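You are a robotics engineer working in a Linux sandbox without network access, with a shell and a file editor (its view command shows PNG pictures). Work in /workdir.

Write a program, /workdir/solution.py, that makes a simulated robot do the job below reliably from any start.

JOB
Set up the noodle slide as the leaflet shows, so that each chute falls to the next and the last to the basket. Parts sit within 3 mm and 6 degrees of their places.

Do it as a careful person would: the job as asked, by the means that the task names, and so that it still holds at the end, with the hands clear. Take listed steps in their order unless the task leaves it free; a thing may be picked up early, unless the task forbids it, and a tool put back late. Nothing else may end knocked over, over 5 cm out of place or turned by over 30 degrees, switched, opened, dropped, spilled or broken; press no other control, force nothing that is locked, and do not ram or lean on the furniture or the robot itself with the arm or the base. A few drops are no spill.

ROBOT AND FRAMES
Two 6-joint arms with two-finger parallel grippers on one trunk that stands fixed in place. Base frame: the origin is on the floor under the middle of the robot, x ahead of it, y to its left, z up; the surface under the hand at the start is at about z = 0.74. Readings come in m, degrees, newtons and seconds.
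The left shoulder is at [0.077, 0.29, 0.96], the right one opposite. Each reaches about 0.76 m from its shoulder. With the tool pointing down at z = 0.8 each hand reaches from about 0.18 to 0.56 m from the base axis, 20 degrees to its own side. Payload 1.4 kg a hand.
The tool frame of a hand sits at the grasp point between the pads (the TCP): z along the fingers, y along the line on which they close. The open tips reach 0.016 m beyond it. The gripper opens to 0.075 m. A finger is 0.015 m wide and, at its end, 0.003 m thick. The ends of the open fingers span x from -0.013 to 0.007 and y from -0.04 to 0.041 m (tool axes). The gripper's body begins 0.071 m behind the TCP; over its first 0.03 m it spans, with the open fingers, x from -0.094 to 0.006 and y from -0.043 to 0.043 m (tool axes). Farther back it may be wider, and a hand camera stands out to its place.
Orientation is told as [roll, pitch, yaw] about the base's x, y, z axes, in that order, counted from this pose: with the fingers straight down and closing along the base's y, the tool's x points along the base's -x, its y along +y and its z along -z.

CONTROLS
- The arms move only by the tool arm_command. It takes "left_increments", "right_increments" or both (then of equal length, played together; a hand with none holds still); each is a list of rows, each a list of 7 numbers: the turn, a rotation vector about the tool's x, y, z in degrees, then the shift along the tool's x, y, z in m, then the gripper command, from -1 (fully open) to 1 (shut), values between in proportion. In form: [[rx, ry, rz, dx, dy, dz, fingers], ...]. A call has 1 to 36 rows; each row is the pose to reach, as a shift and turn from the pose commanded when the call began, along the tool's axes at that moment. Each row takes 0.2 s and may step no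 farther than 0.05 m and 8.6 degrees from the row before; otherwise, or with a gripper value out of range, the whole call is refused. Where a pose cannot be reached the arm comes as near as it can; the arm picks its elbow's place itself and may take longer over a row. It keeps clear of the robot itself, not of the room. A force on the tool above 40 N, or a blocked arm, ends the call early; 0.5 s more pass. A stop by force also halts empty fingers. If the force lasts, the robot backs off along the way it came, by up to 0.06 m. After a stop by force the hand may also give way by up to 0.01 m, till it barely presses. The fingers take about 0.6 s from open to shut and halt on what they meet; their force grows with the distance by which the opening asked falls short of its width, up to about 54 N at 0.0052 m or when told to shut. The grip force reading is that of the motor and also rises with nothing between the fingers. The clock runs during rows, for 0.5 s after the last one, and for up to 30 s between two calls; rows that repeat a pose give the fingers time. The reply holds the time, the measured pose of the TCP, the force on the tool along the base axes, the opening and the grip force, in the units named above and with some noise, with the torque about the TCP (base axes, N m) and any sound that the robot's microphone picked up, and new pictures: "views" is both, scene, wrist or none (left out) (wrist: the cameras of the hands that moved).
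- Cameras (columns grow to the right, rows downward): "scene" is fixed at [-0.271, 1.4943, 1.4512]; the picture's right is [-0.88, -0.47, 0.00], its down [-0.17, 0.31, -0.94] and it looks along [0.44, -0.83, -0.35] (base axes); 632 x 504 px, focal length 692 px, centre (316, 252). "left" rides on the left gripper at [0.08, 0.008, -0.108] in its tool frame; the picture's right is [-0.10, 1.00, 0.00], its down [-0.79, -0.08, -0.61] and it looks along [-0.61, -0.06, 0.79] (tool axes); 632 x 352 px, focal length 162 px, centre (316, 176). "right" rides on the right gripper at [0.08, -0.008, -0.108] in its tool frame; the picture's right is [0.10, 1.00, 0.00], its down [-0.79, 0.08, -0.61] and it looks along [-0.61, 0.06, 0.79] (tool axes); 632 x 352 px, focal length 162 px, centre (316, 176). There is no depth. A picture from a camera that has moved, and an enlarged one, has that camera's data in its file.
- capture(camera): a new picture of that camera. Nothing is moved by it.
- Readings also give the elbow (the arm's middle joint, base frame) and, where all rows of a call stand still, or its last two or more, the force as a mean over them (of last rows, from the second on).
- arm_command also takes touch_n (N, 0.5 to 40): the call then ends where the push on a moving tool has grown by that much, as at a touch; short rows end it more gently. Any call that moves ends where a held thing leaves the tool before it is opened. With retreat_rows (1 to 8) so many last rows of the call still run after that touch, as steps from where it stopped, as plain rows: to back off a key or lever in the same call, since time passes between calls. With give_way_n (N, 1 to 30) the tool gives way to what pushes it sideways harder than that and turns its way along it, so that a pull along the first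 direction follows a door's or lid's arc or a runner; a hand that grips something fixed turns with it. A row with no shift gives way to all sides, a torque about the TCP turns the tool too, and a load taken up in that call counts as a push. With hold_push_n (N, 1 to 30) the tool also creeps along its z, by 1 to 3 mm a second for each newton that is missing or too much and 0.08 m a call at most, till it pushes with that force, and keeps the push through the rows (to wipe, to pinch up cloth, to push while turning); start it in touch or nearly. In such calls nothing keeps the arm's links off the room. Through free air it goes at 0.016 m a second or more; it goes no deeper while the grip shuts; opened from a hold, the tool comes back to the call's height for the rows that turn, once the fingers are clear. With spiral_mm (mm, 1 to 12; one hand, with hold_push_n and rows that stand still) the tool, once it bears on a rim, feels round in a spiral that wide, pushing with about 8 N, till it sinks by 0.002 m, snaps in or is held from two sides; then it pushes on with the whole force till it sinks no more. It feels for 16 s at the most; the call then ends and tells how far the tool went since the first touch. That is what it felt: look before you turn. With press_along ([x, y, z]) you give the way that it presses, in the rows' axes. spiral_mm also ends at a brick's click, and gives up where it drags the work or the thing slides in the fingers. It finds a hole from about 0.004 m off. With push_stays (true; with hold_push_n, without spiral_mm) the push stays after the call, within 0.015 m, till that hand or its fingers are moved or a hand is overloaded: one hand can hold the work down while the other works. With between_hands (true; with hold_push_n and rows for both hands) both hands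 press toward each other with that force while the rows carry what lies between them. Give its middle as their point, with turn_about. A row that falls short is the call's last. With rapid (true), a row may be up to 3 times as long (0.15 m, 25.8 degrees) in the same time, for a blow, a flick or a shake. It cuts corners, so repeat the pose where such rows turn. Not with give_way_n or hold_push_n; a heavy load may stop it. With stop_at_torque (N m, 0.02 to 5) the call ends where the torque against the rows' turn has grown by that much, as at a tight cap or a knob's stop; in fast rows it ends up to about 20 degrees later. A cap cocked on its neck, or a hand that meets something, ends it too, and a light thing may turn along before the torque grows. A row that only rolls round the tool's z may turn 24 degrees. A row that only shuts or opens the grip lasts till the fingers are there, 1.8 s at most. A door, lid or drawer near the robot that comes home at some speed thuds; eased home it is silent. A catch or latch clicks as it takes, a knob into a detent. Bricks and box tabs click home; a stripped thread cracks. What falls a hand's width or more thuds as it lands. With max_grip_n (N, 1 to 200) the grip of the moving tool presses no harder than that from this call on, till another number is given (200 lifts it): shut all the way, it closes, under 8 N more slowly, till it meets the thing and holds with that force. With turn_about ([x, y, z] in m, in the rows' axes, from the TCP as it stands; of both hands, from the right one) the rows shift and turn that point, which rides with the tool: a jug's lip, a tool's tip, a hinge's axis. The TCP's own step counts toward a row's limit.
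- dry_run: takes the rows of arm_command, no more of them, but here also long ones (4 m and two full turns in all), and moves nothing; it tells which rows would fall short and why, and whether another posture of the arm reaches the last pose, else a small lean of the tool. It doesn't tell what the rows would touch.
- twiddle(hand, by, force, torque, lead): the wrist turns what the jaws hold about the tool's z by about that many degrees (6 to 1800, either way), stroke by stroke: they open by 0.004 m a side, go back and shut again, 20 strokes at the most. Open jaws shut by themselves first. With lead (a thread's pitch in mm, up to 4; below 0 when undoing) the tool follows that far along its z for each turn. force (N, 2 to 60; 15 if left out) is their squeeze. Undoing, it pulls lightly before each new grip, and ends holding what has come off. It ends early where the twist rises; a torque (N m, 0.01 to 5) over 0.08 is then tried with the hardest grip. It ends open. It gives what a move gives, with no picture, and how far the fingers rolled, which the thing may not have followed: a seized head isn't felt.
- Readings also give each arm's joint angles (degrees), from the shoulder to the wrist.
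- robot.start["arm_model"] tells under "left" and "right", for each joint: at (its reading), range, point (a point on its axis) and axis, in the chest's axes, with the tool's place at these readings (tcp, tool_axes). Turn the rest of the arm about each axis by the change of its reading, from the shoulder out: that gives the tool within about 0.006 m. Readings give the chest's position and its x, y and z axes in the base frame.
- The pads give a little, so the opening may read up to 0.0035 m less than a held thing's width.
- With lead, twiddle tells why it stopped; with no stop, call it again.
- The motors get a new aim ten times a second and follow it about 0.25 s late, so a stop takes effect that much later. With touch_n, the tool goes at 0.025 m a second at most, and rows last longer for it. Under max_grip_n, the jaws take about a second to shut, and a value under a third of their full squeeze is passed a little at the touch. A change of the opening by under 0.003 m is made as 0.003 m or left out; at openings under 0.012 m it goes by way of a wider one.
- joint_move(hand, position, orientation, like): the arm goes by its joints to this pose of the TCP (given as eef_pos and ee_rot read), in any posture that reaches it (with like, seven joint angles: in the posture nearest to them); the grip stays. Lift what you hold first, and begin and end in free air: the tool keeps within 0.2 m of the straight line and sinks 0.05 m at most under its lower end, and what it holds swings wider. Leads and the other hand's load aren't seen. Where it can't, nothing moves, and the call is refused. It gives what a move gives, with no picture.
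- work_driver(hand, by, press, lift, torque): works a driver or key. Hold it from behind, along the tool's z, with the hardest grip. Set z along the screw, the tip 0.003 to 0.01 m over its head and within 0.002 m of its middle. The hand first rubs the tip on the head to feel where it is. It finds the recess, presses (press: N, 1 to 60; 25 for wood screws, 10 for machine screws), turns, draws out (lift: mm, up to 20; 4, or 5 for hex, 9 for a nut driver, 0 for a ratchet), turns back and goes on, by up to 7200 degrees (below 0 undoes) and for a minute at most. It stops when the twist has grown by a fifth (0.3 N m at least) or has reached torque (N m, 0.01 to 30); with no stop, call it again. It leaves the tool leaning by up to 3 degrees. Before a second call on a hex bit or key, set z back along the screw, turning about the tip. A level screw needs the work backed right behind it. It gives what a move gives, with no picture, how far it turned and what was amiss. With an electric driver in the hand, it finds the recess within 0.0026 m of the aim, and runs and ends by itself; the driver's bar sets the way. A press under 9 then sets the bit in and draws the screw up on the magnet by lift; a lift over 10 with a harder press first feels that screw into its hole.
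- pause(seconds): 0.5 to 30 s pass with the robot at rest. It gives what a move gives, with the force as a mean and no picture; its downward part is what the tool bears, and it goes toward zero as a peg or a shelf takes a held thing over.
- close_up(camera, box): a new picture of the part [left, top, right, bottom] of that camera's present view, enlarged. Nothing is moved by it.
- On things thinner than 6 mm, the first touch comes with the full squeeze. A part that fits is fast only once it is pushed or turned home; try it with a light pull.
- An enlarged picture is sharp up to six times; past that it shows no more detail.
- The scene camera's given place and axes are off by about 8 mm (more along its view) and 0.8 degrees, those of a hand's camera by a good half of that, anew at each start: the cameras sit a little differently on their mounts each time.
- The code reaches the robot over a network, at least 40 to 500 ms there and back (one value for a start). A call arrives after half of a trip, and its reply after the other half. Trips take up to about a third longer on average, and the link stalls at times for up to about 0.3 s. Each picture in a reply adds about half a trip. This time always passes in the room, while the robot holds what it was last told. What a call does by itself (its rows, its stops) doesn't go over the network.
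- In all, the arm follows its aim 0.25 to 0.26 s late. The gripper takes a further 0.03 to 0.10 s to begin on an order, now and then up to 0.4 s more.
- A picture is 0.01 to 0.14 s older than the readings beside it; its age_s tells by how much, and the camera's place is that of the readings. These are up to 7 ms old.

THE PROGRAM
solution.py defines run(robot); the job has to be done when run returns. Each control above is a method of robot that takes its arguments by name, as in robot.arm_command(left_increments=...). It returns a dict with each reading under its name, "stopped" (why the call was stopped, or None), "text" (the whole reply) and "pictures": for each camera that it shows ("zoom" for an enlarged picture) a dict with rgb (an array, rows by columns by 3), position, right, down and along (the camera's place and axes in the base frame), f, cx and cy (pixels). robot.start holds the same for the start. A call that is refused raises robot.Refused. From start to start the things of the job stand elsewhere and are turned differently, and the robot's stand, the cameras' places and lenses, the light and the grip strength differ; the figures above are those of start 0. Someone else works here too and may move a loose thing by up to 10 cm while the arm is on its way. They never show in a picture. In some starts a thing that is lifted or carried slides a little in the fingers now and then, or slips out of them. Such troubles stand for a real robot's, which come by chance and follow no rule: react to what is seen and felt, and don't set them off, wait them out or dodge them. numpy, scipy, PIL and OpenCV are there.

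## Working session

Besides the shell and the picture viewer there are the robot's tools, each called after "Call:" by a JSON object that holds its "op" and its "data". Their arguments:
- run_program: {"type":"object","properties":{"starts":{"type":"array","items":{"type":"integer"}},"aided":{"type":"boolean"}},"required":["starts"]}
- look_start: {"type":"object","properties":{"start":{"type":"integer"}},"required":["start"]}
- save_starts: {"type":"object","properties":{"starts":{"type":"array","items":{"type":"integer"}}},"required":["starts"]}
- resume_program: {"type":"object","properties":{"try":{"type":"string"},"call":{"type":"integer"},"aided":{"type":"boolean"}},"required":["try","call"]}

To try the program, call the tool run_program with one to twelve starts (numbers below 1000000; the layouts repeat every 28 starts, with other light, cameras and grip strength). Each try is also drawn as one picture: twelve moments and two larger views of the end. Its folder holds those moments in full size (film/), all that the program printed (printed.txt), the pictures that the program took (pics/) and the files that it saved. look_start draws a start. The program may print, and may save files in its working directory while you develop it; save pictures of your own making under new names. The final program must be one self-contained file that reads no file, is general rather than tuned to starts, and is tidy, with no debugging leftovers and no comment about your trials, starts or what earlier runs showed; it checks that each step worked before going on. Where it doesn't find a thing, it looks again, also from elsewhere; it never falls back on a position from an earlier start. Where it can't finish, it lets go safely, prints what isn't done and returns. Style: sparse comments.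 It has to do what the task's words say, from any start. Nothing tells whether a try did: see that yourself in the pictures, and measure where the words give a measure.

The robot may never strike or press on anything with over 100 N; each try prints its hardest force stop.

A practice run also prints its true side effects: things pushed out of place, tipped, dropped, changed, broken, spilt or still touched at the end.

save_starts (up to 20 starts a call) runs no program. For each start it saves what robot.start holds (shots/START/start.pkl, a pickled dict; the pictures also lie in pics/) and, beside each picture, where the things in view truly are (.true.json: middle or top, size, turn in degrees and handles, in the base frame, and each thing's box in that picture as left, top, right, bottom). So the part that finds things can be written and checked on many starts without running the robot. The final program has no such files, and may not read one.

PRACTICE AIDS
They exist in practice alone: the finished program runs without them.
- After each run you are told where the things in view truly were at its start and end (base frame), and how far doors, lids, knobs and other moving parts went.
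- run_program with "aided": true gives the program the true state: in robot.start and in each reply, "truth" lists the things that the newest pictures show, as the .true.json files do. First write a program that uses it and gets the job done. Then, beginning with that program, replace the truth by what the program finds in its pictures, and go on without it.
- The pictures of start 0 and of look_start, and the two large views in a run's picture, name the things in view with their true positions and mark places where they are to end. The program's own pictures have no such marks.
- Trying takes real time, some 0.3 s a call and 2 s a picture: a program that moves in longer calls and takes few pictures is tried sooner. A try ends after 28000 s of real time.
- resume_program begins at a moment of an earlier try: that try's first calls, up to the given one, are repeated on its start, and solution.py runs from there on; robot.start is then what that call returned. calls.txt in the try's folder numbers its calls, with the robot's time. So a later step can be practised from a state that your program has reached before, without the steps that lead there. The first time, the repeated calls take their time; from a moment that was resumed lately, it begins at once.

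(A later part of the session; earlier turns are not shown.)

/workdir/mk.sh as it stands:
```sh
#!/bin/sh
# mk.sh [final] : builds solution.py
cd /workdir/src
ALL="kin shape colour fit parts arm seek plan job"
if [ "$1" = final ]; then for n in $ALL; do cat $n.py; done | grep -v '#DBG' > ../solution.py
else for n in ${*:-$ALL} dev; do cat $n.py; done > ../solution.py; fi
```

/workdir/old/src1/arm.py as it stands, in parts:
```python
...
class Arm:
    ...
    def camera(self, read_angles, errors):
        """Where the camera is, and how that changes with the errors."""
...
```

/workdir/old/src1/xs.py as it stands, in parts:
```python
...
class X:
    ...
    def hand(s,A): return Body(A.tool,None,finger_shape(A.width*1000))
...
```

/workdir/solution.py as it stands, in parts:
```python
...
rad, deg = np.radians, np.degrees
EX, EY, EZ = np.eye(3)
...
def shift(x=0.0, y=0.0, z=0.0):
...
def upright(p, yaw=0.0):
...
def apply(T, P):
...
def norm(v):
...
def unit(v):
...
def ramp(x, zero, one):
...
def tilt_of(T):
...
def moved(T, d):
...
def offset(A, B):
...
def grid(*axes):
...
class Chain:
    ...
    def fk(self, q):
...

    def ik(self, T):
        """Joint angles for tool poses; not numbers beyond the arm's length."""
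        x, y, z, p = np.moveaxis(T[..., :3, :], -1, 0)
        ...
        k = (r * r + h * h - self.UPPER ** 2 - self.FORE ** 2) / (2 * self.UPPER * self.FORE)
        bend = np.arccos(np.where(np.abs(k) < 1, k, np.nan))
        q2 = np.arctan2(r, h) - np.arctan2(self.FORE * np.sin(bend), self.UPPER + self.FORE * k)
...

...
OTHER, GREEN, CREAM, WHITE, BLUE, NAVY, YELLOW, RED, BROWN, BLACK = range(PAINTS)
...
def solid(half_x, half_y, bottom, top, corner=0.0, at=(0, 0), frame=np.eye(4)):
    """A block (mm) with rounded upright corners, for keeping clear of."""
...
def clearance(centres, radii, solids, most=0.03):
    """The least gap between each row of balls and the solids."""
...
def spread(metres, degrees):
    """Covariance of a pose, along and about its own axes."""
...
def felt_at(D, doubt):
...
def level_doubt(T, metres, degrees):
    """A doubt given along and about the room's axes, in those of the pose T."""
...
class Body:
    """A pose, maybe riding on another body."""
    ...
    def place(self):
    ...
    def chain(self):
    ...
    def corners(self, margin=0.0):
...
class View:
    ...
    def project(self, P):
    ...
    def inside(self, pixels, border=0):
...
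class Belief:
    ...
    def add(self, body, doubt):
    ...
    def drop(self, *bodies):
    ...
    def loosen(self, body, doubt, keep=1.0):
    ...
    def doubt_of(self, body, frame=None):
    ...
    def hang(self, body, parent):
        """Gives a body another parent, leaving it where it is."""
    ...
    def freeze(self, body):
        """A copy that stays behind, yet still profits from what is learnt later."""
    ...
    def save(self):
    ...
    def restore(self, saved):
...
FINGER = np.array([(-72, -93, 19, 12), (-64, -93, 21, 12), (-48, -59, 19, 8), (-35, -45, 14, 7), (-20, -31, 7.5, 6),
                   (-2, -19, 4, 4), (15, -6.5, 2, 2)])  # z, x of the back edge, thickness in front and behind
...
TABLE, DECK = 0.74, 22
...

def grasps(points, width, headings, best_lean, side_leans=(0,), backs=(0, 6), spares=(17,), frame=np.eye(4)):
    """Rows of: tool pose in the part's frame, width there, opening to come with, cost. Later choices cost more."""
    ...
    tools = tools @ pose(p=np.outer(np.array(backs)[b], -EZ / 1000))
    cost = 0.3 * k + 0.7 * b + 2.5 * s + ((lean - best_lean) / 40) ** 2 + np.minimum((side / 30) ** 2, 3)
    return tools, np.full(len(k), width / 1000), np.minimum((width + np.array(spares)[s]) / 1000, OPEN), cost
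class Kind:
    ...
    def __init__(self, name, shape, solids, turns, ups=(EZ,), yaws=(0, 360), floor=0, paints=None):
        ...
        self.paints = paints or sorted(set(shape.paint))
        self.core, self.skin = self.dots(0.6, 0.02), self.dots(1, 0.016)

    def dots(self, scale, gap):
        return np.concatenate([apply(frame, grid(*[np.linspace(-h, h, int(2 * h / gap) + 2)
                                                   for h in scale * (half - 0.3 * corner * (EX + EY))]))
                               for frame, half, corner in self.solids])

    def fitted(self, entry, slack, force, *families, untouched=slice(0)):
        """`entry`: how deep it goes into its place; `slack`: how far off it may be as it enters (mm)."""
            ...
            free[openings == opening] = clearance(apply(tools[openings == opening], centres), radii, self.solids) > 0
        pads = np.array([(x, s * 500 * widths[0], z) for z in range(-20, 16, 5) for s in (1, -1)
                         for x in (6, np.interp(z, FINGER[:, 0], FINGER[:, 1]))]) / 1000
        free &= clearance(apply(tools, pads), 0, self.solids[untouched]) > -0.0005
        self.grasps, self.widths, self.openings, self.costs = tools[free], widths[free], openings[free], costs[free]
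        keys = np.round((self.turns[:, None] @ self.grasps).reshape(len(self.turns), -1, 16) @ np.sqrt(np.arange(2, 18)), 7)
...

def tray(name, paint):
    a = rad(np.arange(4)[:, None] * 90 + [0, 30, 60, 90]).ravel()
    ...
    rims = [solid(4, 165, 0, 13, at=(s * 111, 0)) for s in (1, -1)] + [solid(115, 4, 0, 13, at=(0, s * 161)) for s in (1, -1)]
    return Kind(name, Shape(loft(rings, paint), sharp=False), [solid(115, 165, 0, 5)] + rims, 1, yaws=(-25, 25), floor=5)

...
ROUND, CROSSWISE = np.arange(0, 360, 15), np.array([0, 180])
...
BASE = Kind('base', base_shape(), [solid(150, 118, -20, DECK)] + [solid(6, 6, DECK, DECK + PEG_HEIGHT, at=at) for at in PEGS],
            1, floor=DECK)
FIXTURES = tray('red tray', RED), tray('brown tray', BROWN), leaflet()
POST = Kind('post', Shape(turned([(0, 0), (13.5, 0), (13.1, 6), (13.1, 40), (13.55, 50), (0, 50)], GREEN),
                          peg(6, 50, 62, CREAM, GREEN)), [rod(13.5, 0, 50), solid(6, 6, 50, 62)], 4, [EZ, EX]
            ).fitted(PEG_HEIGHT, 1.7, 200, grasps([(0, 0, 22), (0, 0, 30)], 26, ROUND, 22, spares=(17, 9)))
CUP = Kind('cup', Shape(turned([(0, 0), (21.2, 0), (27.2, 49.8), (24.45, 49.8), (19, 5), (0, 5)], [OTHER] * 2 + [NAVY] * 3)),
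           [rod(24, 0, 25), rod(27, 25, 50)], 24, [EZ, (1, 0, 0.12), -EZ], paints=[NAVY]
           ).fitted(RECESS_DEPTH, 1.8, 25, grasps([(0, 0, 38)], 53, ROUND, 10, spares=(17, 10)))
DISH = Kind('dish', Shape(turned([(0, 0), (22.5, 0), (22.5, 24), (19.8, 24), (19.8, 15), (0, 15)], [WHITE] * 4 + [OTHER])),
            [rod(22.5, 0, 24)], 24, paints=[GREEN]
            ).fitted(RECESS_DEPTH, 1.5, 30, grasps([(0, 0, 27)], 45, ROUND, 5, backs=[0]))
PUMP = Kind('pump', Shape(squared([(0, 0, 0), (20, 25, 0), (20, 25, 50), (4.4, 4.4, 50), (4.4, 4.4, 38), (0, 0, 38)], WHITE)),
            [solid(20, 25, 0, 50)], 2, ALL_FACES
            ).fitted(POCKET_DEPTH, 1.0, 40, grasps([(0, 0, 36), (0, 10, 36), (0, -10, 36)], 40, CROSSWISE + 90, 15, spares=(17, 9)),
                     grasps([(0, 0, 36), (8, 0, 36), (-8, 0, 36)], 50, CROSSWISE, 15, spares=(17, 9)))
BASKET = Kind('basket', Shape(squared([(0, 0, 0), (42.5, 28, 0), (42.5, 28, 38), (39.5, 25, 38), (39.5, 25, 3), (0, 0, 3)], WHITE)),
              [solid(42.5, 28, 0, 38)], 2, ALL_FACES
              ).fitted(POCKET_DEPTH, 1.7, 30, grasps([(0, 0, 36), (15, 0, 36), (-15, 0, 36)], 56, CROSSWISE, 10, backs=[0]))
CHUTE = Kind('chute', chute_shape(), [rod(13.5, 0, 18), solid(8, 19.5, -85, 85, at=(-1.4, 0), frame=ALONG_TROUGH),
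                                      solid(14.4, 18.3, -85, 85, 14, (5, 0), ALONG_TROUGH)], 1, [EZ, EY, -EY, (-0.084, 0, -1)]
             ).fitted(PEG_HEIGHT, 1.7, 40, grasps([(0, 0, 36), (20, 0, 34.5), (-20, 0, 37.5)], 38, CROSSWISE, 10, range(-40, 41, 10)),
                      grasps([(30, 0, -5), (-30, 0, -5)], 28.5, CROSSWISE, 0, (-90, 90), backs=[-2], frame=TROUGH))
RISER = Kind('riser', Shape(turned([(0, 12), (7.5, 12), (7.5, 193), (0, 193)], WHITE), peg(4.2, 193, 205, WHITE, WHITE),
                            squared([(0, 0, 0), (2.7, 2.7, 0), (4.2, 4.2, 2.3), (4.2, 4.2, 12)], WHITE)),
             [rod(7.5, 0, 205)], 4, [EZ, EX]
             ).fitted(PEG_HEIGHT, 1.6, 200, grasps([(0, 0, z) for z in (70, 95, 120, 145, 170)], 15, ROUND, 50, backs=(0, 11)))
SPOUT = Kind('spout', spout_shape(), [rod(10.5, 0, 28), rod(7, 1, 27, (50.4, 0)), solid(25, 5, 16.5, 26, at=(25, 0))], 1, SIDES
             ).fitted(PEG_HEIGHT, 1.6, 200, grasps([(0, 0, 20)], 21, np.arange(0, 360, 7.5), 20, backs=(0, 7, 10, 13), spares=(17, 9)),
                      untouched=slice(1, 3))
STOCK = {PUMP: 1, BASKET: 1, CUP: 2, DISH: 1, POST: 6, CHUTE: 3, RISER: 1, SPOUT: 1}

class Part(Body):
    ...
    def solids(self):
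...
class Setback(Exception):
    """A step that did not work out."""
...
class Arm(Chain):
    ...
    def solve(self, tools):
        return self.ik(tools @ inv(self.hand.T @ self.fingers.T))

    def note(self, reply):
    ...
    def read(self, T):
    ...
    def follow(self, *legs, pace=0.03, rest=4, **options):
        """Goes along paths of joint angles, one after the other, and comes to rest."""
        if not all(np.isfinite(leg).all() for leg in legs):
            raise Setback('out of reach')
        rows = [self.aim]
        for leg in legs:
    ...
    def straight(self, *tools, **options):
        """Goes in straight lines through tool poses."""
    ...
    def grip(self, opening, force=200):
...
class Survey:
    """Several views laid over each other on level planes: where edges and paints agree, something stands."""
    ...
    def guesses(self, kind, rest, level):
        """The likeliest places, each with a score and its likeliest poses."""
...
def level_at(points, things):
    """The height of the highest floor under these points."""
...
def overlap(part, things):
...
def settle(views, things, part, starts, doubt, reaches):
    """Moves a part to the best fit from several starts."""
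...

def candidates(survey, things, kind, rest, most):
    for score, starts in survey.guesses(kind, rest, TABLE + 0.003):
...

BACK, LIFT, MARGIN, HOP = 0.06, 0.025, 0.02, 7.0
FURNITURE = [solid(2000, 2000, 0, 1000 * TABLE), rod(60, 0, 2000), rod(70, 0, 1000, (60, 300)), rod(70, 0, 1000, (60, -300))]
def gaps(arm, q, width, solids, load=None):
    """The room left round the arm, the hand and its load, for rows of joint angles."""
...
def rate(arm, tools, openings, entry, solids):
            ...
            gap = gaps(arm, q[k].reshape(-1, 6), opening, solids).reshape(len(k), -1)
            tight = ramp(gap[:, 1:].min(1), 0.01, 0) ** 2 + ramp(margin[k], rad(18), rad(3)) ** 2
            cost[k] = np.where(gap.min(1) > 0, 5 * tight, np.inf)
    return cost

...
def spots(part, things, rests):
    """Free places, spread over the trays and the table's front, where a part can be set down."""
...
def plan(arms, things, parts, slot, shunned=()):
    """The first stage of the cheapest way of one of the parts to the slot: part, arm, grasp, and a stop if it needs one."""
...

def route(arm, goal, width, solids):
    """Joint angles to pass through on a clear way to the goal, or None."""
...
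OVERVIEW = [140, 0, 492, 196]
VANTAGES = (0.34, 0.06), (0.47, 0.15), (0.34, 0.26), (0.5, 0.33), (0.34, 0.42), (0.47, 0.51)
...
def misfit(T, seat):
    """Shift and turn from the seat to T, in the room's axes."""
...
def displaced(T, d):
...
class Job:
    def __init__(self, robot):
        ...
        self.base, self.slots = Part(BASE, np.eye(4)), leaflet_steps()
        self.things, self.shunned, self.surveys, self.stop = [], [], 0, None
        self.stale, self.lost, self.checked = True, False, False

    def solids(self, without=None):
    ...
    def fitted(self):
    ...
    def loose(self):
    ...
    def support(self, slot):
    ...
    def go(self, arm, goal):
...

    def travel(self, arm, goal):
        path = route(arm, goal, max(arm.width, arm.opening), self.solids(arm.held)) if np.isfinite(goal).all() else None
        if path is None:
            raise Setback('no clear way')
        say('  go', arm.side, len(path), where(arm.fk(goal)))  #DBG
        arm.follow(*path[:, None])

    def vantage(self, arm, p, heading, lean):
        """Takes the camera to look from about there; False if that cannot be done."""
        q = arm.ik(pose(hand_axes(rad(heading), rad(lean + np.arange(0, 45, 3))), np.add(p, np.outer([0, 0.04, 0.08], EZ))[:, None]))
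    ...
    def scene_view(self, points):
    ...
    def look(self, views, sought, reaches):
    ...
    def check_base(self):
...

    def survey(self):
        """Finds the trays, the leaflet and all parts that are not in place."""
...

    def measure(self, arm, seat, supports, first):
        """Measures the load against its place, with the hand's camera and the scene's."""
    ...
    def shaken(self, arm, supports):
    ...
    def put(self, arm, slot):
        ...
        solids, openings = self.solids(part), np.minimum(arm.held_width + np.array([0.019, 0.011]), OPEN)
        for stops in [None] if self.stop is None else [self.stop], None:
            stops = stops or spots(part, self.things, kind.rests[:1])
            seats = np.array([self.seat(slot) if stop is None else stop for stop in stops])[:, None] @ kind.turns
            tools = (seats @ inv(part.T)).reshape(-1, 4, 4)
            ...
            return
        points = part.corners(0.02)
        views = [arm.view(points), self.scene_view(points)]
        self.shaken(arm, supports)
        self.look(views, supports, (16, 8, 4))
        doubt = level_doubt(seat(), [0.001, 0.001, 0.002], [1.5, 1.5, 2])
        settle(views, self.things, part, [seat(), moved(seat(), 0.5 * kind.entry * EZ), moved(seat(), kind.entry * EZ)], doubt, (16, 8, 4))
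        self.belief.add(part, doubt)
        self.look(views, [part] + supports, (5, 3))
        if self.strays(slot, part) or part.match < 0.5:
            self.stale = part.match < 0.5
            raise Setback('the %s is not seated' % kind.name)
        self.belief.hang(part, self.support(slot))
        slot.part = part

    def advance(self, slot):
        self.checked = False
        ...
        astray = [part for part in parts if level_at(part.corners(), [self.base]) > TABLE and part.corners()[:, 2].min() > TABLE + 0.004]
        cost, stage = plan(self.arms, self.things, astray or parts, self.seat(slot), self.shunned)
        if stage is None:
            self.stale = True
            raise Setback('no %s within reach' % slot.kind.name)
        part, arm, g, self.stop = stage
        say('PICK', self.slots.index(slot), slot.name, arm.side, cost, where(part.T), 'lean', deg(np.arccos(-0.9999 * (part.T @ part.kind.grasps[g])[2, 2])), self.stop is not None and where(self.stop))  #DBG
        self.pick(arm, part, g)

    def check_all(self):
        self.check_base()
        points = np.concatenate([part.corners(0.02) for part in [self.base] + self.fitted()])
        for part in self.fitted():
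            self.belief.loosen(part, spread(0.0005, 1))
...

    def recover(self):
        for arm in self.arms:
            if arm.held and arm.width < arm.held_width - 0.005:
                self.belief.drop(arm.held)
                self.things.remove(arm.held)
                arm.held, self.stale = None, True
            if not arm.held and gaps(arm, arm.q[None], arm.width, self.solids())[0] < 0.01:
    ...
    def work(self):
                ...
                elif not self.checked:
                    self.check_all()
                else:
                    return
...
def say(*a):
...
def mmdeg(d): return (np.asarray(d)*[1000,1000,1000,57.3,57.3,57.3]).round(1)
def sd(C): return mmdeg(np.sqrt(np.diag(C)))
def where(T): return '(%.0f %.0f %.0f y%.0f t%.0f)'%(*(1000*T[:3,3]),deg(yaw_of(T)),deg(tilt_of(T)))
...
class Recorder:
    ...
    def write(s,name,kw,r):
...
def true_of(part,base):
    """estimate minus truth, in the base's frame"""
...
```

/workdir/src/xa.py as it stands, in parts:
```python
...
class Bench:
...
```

View /workdir/tmp/a.png

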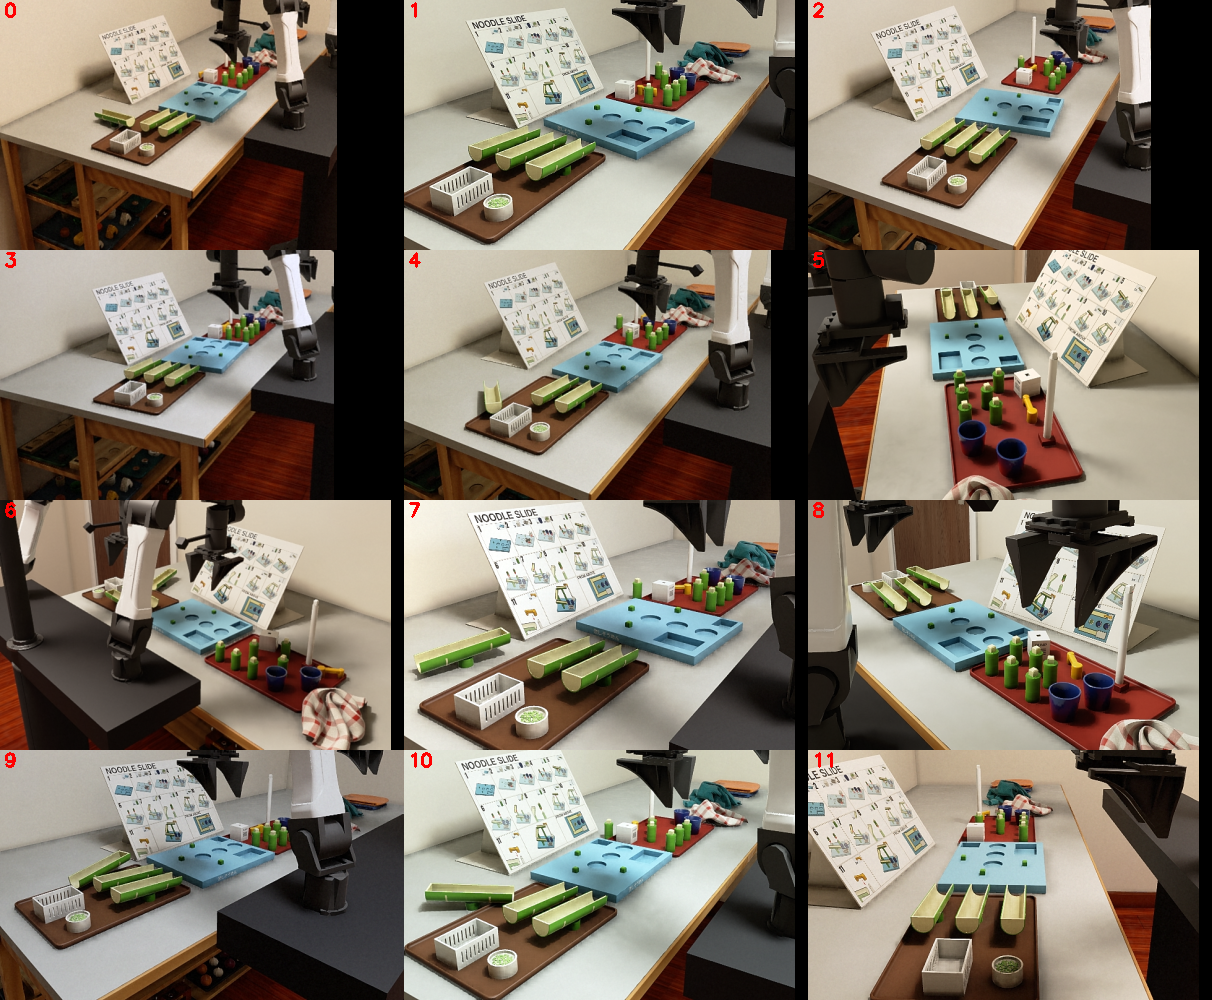

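```bash
cd /workdir && python3 - <<'E'
def sub(f,a,b,n=1):
    s=open(f'src/{f}.py').read(); assert s.count(a)>=1,(f,a); open(f'src/{f}.py','w').write(s.replace(a,b) if n==0 else s.replace(a,b,n))
def between(f,a,b,new):
    s=open(f'src/{f}.py').read(); i=s.index(a); j=s.index(b,i) if b else len(s); open(f'src/{f}.py','w').write(s[:i]+new+s[j:])
# kinematics
sub('kin','''    def ik(self, T):
        """Joint angles for tool poses; not numbers beyond the arm's length."""''','''    def ik(self, T, longest=np.inf):
        """Joint angles for tool poses; not numbers beyond the arm's length, unless `longest` holds the elbow bent."""''')
sub('kin','''        bend = np.arccos(np.where(np.abs(k) < 1, k, np.nan))''','''        k = np.minimum(k, longest)
        bend = np.arccos(np.where(np.abs(k) < 1, k, np.nan))''')
sub('arm','''        return self.ik(tools @ inv(self.hand.T @ self.fingers.T))
''','''        """Joint angles that come as near to the tool poses as the joints allow."""
        q = self.ik(tools @ inv(self.hand.T @ self.fingers.T), math.cos(rad(12)))
        return np.clip(q, self.LOW + self.joints.error + rad(1), self.HIGH + self.joints.error - rad(1))
''')
sub('arm','''        if not all(np.isfinite(leg).all() for leg in legs):
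            raise Setback('out of reach')
''','')
# parts
sub('parts',"spares=(17,), frame=np.eye(4)):","spares=(17,), frame=np.eye(4), cost=0):")
sub('parts',"    cost = 0.3 * k + 0.7 * b","    cost = cost + 0.3 * k + 0.7 * b")
between('parts',"        pads = np.array([(x, s * 500","        self.grasps, self.widths","""        pads = np.array([(x, s, z) for z in range(-20, 16, 5) for s in (500, -500) for x in (6, np.interp(z, FINGER[:, 0], FINGER[:, 1]))])
        pads = pads * np.where([0, 1, 0], widths[:, None, None], 1) / 1000
        free &= clearance(apply(tools, pads), 0, self.solids[untouched]) > -0.0005
""")
sub('parts',"backs=(0, 7, 10, 13), spares=(17, 9)),\n","backs=(0, 7, 10, 13), spares=(17, 9)),\n                      grasps([(23.5, 0, 17)], 68, CROSSWISE + 90, 20, backs=(0, 7), cost=2),\n")
sub('parts',"(-20, 0, 37.5)], 38, CROSSWISE","(-20, 0, 37.5)], 39, CROSSWISE")
sub('parts',"def tray(name, paint):","def tray(name, paint, *beside):")
sub('parts',"[solid(115, 165, 0, 5)] + rims, 1,","[solid(115, 165, 0, 5), *rims, *beside], 1,")
sub('parts',"FIXTURES = tray('red tray', RED),","CLOTHS = solid(150, 150, 0, 60, at=(0, -355))\nFIXTURES = tray('red tray', RED, CLOTHS),")
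sub('parts',"self.core, self.skin = self.dots(0.6, 0.02), self.dots(1, 0.016)","self.core, self.skin = self.dots(0.6, 0.02), self.dots(1, 0.016)")
sub('parts',"""        return np.concatenate([apply(frame, grid(*[np.linspace(-h, h, int(2 * h / gap) + 2)
                                                   for h in scale * (half - 0.3 * corner * (EX + EY))]))
                               for frame, half, corner in self.solids])""","""        dots = np.concatenate([apply(frame, grid(*[np.linspace(-h, h, int(2 * h / gap) + 2)
                                                   for h in scale * (half - 0.3 * corner * (EX + EY))]))
                               for frame, half, corner in self.solids])
        return dots[(np.abs(dots - self.shape.middle) < self.shape.high - self.shape.middle + 0.025).all(1)]""")
# planning
sub('plan',"ramp(margin[k], rad(18), rad(3)) ** 2\n","ramp(margin[k], rad(18), rad(3)) ** 2\n            tight += ramp(q[k, :, 2].min(1), rad(-38), rad(-67)) ** 2\n")
between('plan',"def route(",None,'''def route(arm, goal, width, solids, margin, rng):
    """Joint angles to pass through on a clear way to the goal, or None."""
    load, count, ends = arm.held, 240, np.array([arm.q, goal])
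    stir = rng.normal(size=(count, 6)) * rad([15, 25, 20, 10, 15, 15]) * rng.uniform(0.1, 1, (count, 1))
    stir[:, 1] = -np.abs(stir[:, 1])
    stir[:, 3] -= (stir[:, 1] + stir[:, 2]) * rng.uniform(0.3, 1, count)
    nodes = ends[0] + np.outer(rng.uniform(-0.5, 1.5, count).clip(0, 1), ends[1] - ends[0]) + stir
    ways_out = np.r_[np.outer([0.03, 0.06, 0.09], EZ), rng.uniform((-0.09, -0.06, 0), (0.02, 0.06, 0.1), (12, 3))]
    nodes = np.concatenate([nodes, *arm.ik(moved(arm.fk(ends), ways_out[:, None]))])
    nodes = nodes[arm.margin(nodes) > rad(6)]
    tips, room = arm.fk(ends)[:, :3, 3], gaps(arm, ends, width, solids, load) - 0.002

    def tipped(q):
        return tilt_of(arm.fk(q) @ load.T) if load and load.kind is DISH else np.zeros(len(q))

    def clear(q):
        need = (room + 10 * margin * norm(arm.fk(q)[:, None, :3, 3] - tips)).min(1).clip(max=margin)
        return (gaps(arm, q, width, solids, load) >= need) & (tipped(q) < tipped(ends).max() + rad(15))

    nodes = np.r_[ends, nodes[clear(nodes)]]
    places = arm.fk(nodes)[:, :3, 3]
    length = norm(places[:, None] - places) + 0.15 * norm(nodes[:, None] - nodes)
    low = ramp(places[:, 2] - TABLE, 0.13, 0.05)
    cost, checked = length + 0.04 + 1.5 * (low[:, None] + low) * norm(places[:, None, :2] - places[:, :2]), set()
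    for _ in range(400):
        far, onward = csgraph.dijkstra(cost, indices=1, return_predecessors=True)
        if not np.isfinite(far[0]):
            break
        path = [0]
        while path[-1] != 1:
            path.append(onward[path[-1]])
        for a, b in zip(path, path[1:]):
            if (a, b) not in checked and not clear(np.linspace(nodes[a], nodes[b], int(length[a, b] / 0.012) + 3)).all():
                cost[a, b] = cost[b, a] = 0
                break
            checked.add((a, b))
        else:
            return nodes[path[1:]]
''')
sub('plan',"BACK, LIFT, MARGIN, HOP = 0.06, 0.025, 0.02, 7.0","BACK, LIFT, HOP = 0.06, 0.025, 7.0")
# finding
between('seek',"def candidates(",None,'''def candidates(survey, things, kind, rest, height, most):
    for score, starts in survey.guesses(kind, rest, height):
        part = Part(kind, starts[0])
        centre = apply(part.T, kind.shape.middle)
        level = level_at(centre if kind in STOCK else apply(part.T, kind.core), things)
        starts = [moved(T, (level - height) * EZ) for T in starts]
        part.T = starts[0]
        if abs(level - height) < 0.01 and overlap(part, things) < 0.1 and (level == TABLE or kind in STOCK):
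            views = [v for v in survey.views if v.inside(v.project(centre), -60)]
            doubt = level_doubt(part.T, [0.006, 0.006, 0.002], [1.5, 1.5, 15])
            part.score = score  #DBG
            yield settle(views, things, part, starts, doubt, (10, 5, 3))
            most -= 1
            if not most:
                return


def find(survey, things, kind, count, enough):
    """Adds up to `count` things of a kind; it is sought lying in other ways, or on the base, only if need be."""
    found = []
    for rests, height in (kind.rests[:1], 0.003), (kind.rests[1:], 0.003), (kind.rests * (kind in STOCK), BASE.floor):
        if len(found) < count:
            parts = [part for rest in rests for part in candidates(survey, things + found, kind, rest, TABLE + height, count - len(found) + 3)]
            for part in sorted(parts, key=lambda part: -part.match):
                if len(found) < count and part.match > enough and part.seen > 30 and overlap(part, found) < 0.1:
                    found.append(part)
            say('find', kind.name, *['%.2f%s%s' % (p.match, where(p.T), '*' * (p in found)) for p in parts if p.match > 0.4])  #DBG
    things += found
''')
# job
between('job',"    def travel(","    def vantage(",'''    def travel(self, arm, goal):
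        for margin in 0.022, 0.014, 0.007:
            path = route(arm, goal, max(arm.width, arm.opening), self.solids(arm.held), margin, self.rng)
            if path is not None:
                say('  go', arm.side, len(path), margin, where(arm.fk(goal)))  #DBG
                return arm.follow(*path[:, None])
        raise Setback('no clear way')

''')
between('job',"    def survey(","    def measure(",'''    def look_round(self, vantages):
        """Views from above, each with a camera of its own that stays where it was."""
        self.check_base()
        views = []
        for arm in self.arms:
            for x, y in vantages + self.rng.uniform(-0.03, 0.03, (len(vantages), 2)) * (self.surveys > 0):
                if self.vantage(arm, (x, y * arm.sign, 1.01), 0, 15):
                    views.append(arm.view(box=OVERVIEW))
                    self.look(views[-1:], [self.base], (16, 8, 3))
                    views[-1].camera = self.belief.freeze(arm.eye.camera)
                    views[-1].screen = [Body(inv(arm.eye.camera.T), b.shape, views[-1].camera) for b in (arm.hand, arm.fingers)]
            self.travel(arm, arm.parking)
        self.forget(*self.loose())
        self.review(views + [self.scene_view(np.r_[self.base.corners(0.08), self.base.corners() + 0.26 * EZ])])
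        self.belief.drop(*[view.camera for view in views])
        return views

    def survey(self):
        """Finds the trays, the leaflet and all parts that are not in place."""
        survey = Survey(self.look_round(VANTAGES), (0.2, -0.75), (0.85, 0.8))
        self.things = [thing for thing in self.things if thing.kind not in FIXTURES]
        for kind in FIXTURES + (CHUTE, POST, CUP, BASKET, PUMP, SPOUT, DISH, RISER):
            missing = STOCK.get(kind, 1) - sum(thing.kind is kind for thing in self.things)
            find(survey, self.things, kind, missing, 0.6 if self.surveys % 2 == 0 else 0.5)
        self.surveys, self.stale, self.fresh = self.surveys + 1, False, True

    def forget(self, *parts):
        self.belief.drop(*parts)
        self.things = [thing for thing in self.things if thing not in parts]

    def seated(self, slot, part):
        seat, ways = self.seat(slot), part.place() @ part.kind.turns
        d = misfit(ways[norm(offset(seat, ways)[:, 3:]).argmin()], seat)
        say('  seated?', slot.name, mmdeg(d), part.match, part.seen, true_of(part, self.base))  #DBG
        return norm(d[:2]) < 0.003 and d[2] < 0.002 and norm(d[3:5]) < rad(5) and (abs(d[5]) < rad(6) or part.kind.round)

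    def take_stock(self, slot, views):
        """Looks for a part in or on a slot; False if there is none."""
        seat, part = self.seat(slot), Part(slot.kind, np.eye(4))
        doubt = level_doubt(seat, [0.001, 0.001, 0.002], [1.5, 1.5, 2])
        settle(views, self.things, part, moved(seat, np.outer([0, 0.5, 1], slot.kind.entry * EZ)), doubt, (16, 8, 4))
        say('  stock', slot.name, part.match, part.seen)  #DBG
        if part.match < 0.5 or part.seen < 40:
            return False
        self.things.append(self.belief.add(part, doubt))
        self.look(views, [part] + self.support(slot).chain(), (5, 3))
        if self.seated(slot, part):
            self.belief.hang(part, self.support(slot))
            slot.part = part
        return True

    def review(self, views):
        """Goes through the slots, from the bottom up, to see which are filled."""
        self.look(views, [self.base] + self.fitted(), (8, 4))
        for slot in self.slots:
            if slot.part and (slot.on and not slot.on.part or slot.part.seen > 60 and slot.part.match < 0.45 or not self.seated(slot, slot.part)):
                say('GONE', slot.name, slot.part.match, slot.part.seen)  #DBG
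                self.forget(slot.part)
                slot.part, self.stale = None, True
        for slot in self.slots:
            if not slot.part and self.support(slot):
                self.take_stock(slot, views)

    # ---- handling

    def inspect(self, arm, part):
        """Measures a part from above, and sees whether its neighbours are still where they were."""
        centre = apply(part.T, part.shape.middle)
        way = unit((centre - arm.root) * (1, 1, 0))
        above = (*(centre - 0.02 * way)[:2], max(part.corners()[:, 2].max() + 0.07, TABLE + 0.14))
        self.vantage(arm, above, deg(math.atan2(way[1], way[0])), 0)
        before, view = part.T, arm.view(part.corners(0.02))
        turns = upright((0, 0, 0), rad([0, 30, -30] if len(part.kind.turns) == 4 else [0]))
        doubt = level_doubt(before, [0.005, 0.005, 0.0012], [1, 1, 6]) + spread(0, [0, 0, 8])
        settle([view], self.things, part, before @ turns, doubt, (40, 20, 8, 4))
        say('  inspect', part.match, part.seen, mmdeg(offset(before, part.T)), where(part.T), true_of(part, self.base))  #DBG
        if part.match < 0.55:
            snap(self, [view], [part])  #DBG
            part.T, self.stale = before, True
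            raise Setback('the %s is not where it was' % part.kind.name)
        self.belief.add(part, doubt)
        self.look([view], [part], (6, 3))
        near = [other for other in self.loose() if other is not part and norm((other.T - part.T)[:2, 3]) < 0.17]
        if near and not self.fresh:
            view = arm.view(np.concatenate([other.corners(0.01) for other in near]))
            for other in near:
                copy = settle([view], [t for t in self.things if t is not other], Part(other.kind, other.T), [other.T],
                              level_doubt(other.T, [0.004, 0.004, 0.001], [1, 1, 5]), (16, 8, 4))
                say('  near', other.kind.name, copy.match, copy.seen)  #DBG
                if copy.seen > 50 and copy.match < 0.35:
                    self.stale = True
                    raise Setback('the %s has been moved' % other.kind.name)

    def pick(self, arm, part, g):
        kind = part.kind
        arm.opening = kind.openings[g]
        self.go(arm, arm.solve(part.T @ kind.grasps[g] @ shift(z=-BACK)))
        before, view, saved = part.T, arm.view(part.corners(0.015)), self.belief.save()
        self.belief.loosen(part, level_doubt(part.T, [0.0015, 0.0015, 0.0005], 0.3))
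        self.look([view], [part], (24, 10, 4))
        change, tool = offset(before, part.T), part.T @ kind.grasps[g]
        say('  close', part.match, part.seen, mmdeg(change), where(part.T), true_of(part, self.base))  #DBG
        if part.match < 0.5:
            self.shunned.append((arm, before @ kind.grasps[g]))
            self.belief.restore(saved)
            self.belief.drop(part)
            raise Setback('the %s is not seen clearly' % kind.name)
        if norm(change[:3]) > 0.007 or norm(change[3:]) > rad(5):
            return
        self.shunned.append((arm, tool))
        near = tool @ shift(z=-0.025)
        arm.straight(near, pace=0.012, rest=3)
        bias = -misfit(arm.tool, near)
        for _ in range(3):
            arm.straight(displaced(tool, bias), pace=0.006, rest=3)
            miss = misfit(arm.tool, tool)
            say('  reach', mmdeg(bias), mmdeg(miss))  #DBG
            if norm(miss[:3]) < 0.002:
                break
            bias -= 0.7 * miss
        arm.grip(0, kind.force)
        say('  width', 1000 * arm.width, 1000 * kind.widths[g])  #DBG
        if abs(arm.width - kind.widths[g]) > 0.005:
            arm.grip(kind.openings[g])
            self.belief.drop(part)
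            raise Setback('the %s is not in the fingers' % kind.name)
        arm.held, arm.held_width, self.origin, self.fresh = part, arm.width, part.T, False
        self.belief.hang(part, arm.fingers)
        self.belief.loosen(part, felt_at(part.T, spread([0.0008, 0.002, 0.0005], [2, 0.7, 2])))
        before = part.T
        self.look([arm.view(part.corners(0.005))], [part], (20, 10, 4))
        say('  gripped', part.match, mmdeg(offset(inv(before), inv(part.T))), sd(self.belief.doubt_of(part, arm.fingers)))  #DBG
        arm.straight(moved(displaced(tool, bias), (kind.entry + LIFT) * EZ), pace=0.008, rest=0)

''')
between('job',"        for stops in [None] if","            seats = np.array","""        for stops in [self.stop], None:
            stops = stops or [self.origin] + spots(part, self.things, kind.rests)
""")
between('job',"        points = part.corners(0.02)\n        views = [arm.view(points), self.scene_view(points)]\n        self.shaken","    def advance(",'''        points = part.corners(0.02)
        views = [arm.view(points), self.scene_view(points)]
        self.shaken(arm, supports)
        self.look(views, supports, (16, 8, 4))
        self.forget(part)
        if not self.take_stock(slot, views):
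            self.things.append(part)
            self.stale = True
        if not slot.part:
            raise Setback('the %s is not seated' % kind.name)

''')
between('job',"        cost, stage = plan(","    def recover(",'''        cost, stage = plan(self.arms, self.things, astray or parts, self.seat(slot), self.shunned)
        if stage is None:
            self.stale = True
            raise Setback('no %s within reach' % slot.kind.name)
        part, arm, g, self.stop = stage
        say('PICK' if part in self.belief.bodies else '  aim', self.slots.index(slot), slot.name, arm.side, cost, where(part.T), 'lean', deg(np.arccos(-0.9999 * (part.T @ part.kind.grasps[g])[2, 2])), 1000 * part.kind.widths[g], self.stop is not None and where(self.stop))  #DBG
        if part in self.belief.bodies:
            self.pick(arm, part, g)
        else:
            self.inspect(arm, part)

''')
sub('job',"                    self.check_all()\n","                    self.look_round(VANTAGES[:3])\n                    self.checked = True\n")
sub('job',"""                self.belief.drop(arm.held)
                self.things.remove(arm.held)
""","""                self.forget(arm.held)
""")
sub('job',"self.stale, self.lost, self.checked = True, False, False","self.stale, self.fresh, self.lost, self.checked = True, False, False, False")
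E
./mk.sh && cat tmp/pl.py && cd tmp && python3 -c "
exec(open('../solution.py').read())
for k in STOCK: print(k.name,len(k.grasps),np.unique(k.widths))
print(len(FIXTURES[0].core),len(FIXTURES[1].core),len(BASE.core))"
```

```text
from util import *
G=load('kin','shape','colour','fit','parts','arm','seek','plan'); globals().update(G); G['say']=print
import time
NAMES={'post piece':POST,'dipping cup':CUP,'spring onion dish':DISH,'water pump':PUMP,'noodle basket':BASKET,'bamboo chute':CHUTE,'riser pipe':RISER,'noodle slide base':BASE}
class R: pass
def world(s,rng):
    tr={}
    for c in ['scene','left','right']:
        for t in json.load(open(f'/workdir/shots/{s}/pics/000_{c}.true.json'))['things']: tr[(t['name'],tuple(t['centre']))]=t
    things=[]
    for t in tr.values():
        k=NAMES.get(t['name'])
        if not k: continue
        rest=k.rests[1] if k is CHUTE and t['centre'][2]<0.76 else k.rests[0]
        T=upright((0,0,0),rad(t['yaw']))@rest; T=moved(T,np.array(t['centre'])-apply(T,k.shape.middle))
        if k is BASE: T[2,3]=0.74
        things.append(Part(k,T))
    base=[t for t in things if t.kind is BASE][0]
    ri=[t for t in things if t.kind is RISER]
    if ri:
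        ri=ri[0]; tray=Part(FIXTURES[0],upright((*apply(ri.T,(-0.064,-0.076,0))[:2],0.74),yaw_of(ri.T)+np.pi/2)); things.append(tray)
        while True:
            sp=Part(SPOUT,upright(apply(tray.T,(rng.uniform(0,0.1),rng.uniform(-0.08,0.1),0.005)),rng.uniform(0,7)))
            if clearance(apply(sp.T,SPOUT.skin)[None]+0.012*EZ,0,[b for t in things for b in t.solids()])[0]>0.008: break
        things.append(sp)
    far=apply(base.T,CORNERS*(0.15,0.118,0))[:,0].max()
    things.append(Part(FIXTURES[2],upright((far+0.04,base.T[1,3]-0.04,0.74))))
    r=R(); r.start=pickle.load(open(f'/workdir/shots/{s}/start.pkl','rb')); B=Belief()
    return things,base,[Arm(r,sd,B) for sd in ('left','right')]
def lean_of(T): return deg(np.arccos(-T[2,2]))
if __name__=='__main__':
  for s in map(int,sys.argv[1:]):
    things,base,arms=world(s,np.random.default_rng(s)); out=[]; t0=time.time()
    for slot in leaflet_steps():
        parts=[p for p in things if p.kind is slot.kind and not p.done]; txt=slot.kind.name[:2]+':'
        if not parts: out.append(txt+'-'); continue
        for hop in range(4):
            cost,step=plan(arms,things,parts,base.T@slot.home)
            if step is None: txt+='FAIL'; part=parts[0]; break
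            part,arm,g,stop=step; txt+='%s%.0f/%.0f'%(arm.side[0].upper(),cost,lean_of((base.T@slot.home if stop is None else stop)@part.kind.grasps[g]))
            if stop is None: break
            part.T=stop; txt+='>'; parts=[part]
        part.T=base.T@slot.home; part.done=True; out.append(txt)
    print(s,'%.0fs'%(time.time()-t0),*out,flush=True)
pump 1584 [0.04 0.05]
basket 192 [0.06]
cup 3168 [0.05]
dish 792 [0.04]
post 6336 [0.03]
chute 2087 [0.03 0.04]
riser 6672 [0.01]
spout 3630 [0.02 0.07]
328 328 321
```

```bash
cd /workdir && cat > tmp/ed.py <<'E'
def sub(f,a,b,n=1):
    s=open(f'/workdir/src/{f}.py').read(); assert s.count(a)>=1,(f,a); open(f'/workdir/src/{f}.py','w').write(s.replace(a,b) if n==0 else s.replace(a,b,n))
def between(f,a,b,new):
    s=open(f'/workdir/src/{f}.py').read(); i=s.index(a); j=s.index(b,i) if b else len(s); open(f'/workdir/src/{f}.py','w').write(s[:i]+new+s[j:])
E
cd tmp && python3 - <<'E'
from ed import *
between('job',"        for stops in [self.stop], None:","            seats = np.array","""        for rests in None, kind.rests[:kind is not RISER], kind.rests[1:]:
            stops = [self.stop] if rests is None else [self.origin] * (kind is not RISER) + spots(part, self.things, rests)
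            if not stops:
                continue
""")
sub('job',"slot.part.match < 0.45","slot.part.match < 0.35")
sub('job',"self.things, self.shunned, self.surveys, self.stop = [], [], 0, None","self.things, self.shunned, self.surveys, self.stop, self.origin = [], [], 0, None, None")
E
cd .. && ./mk.sh && python3 -m pyflakes solution.py 2>/dev/null | head
```

```text
(no output)
```

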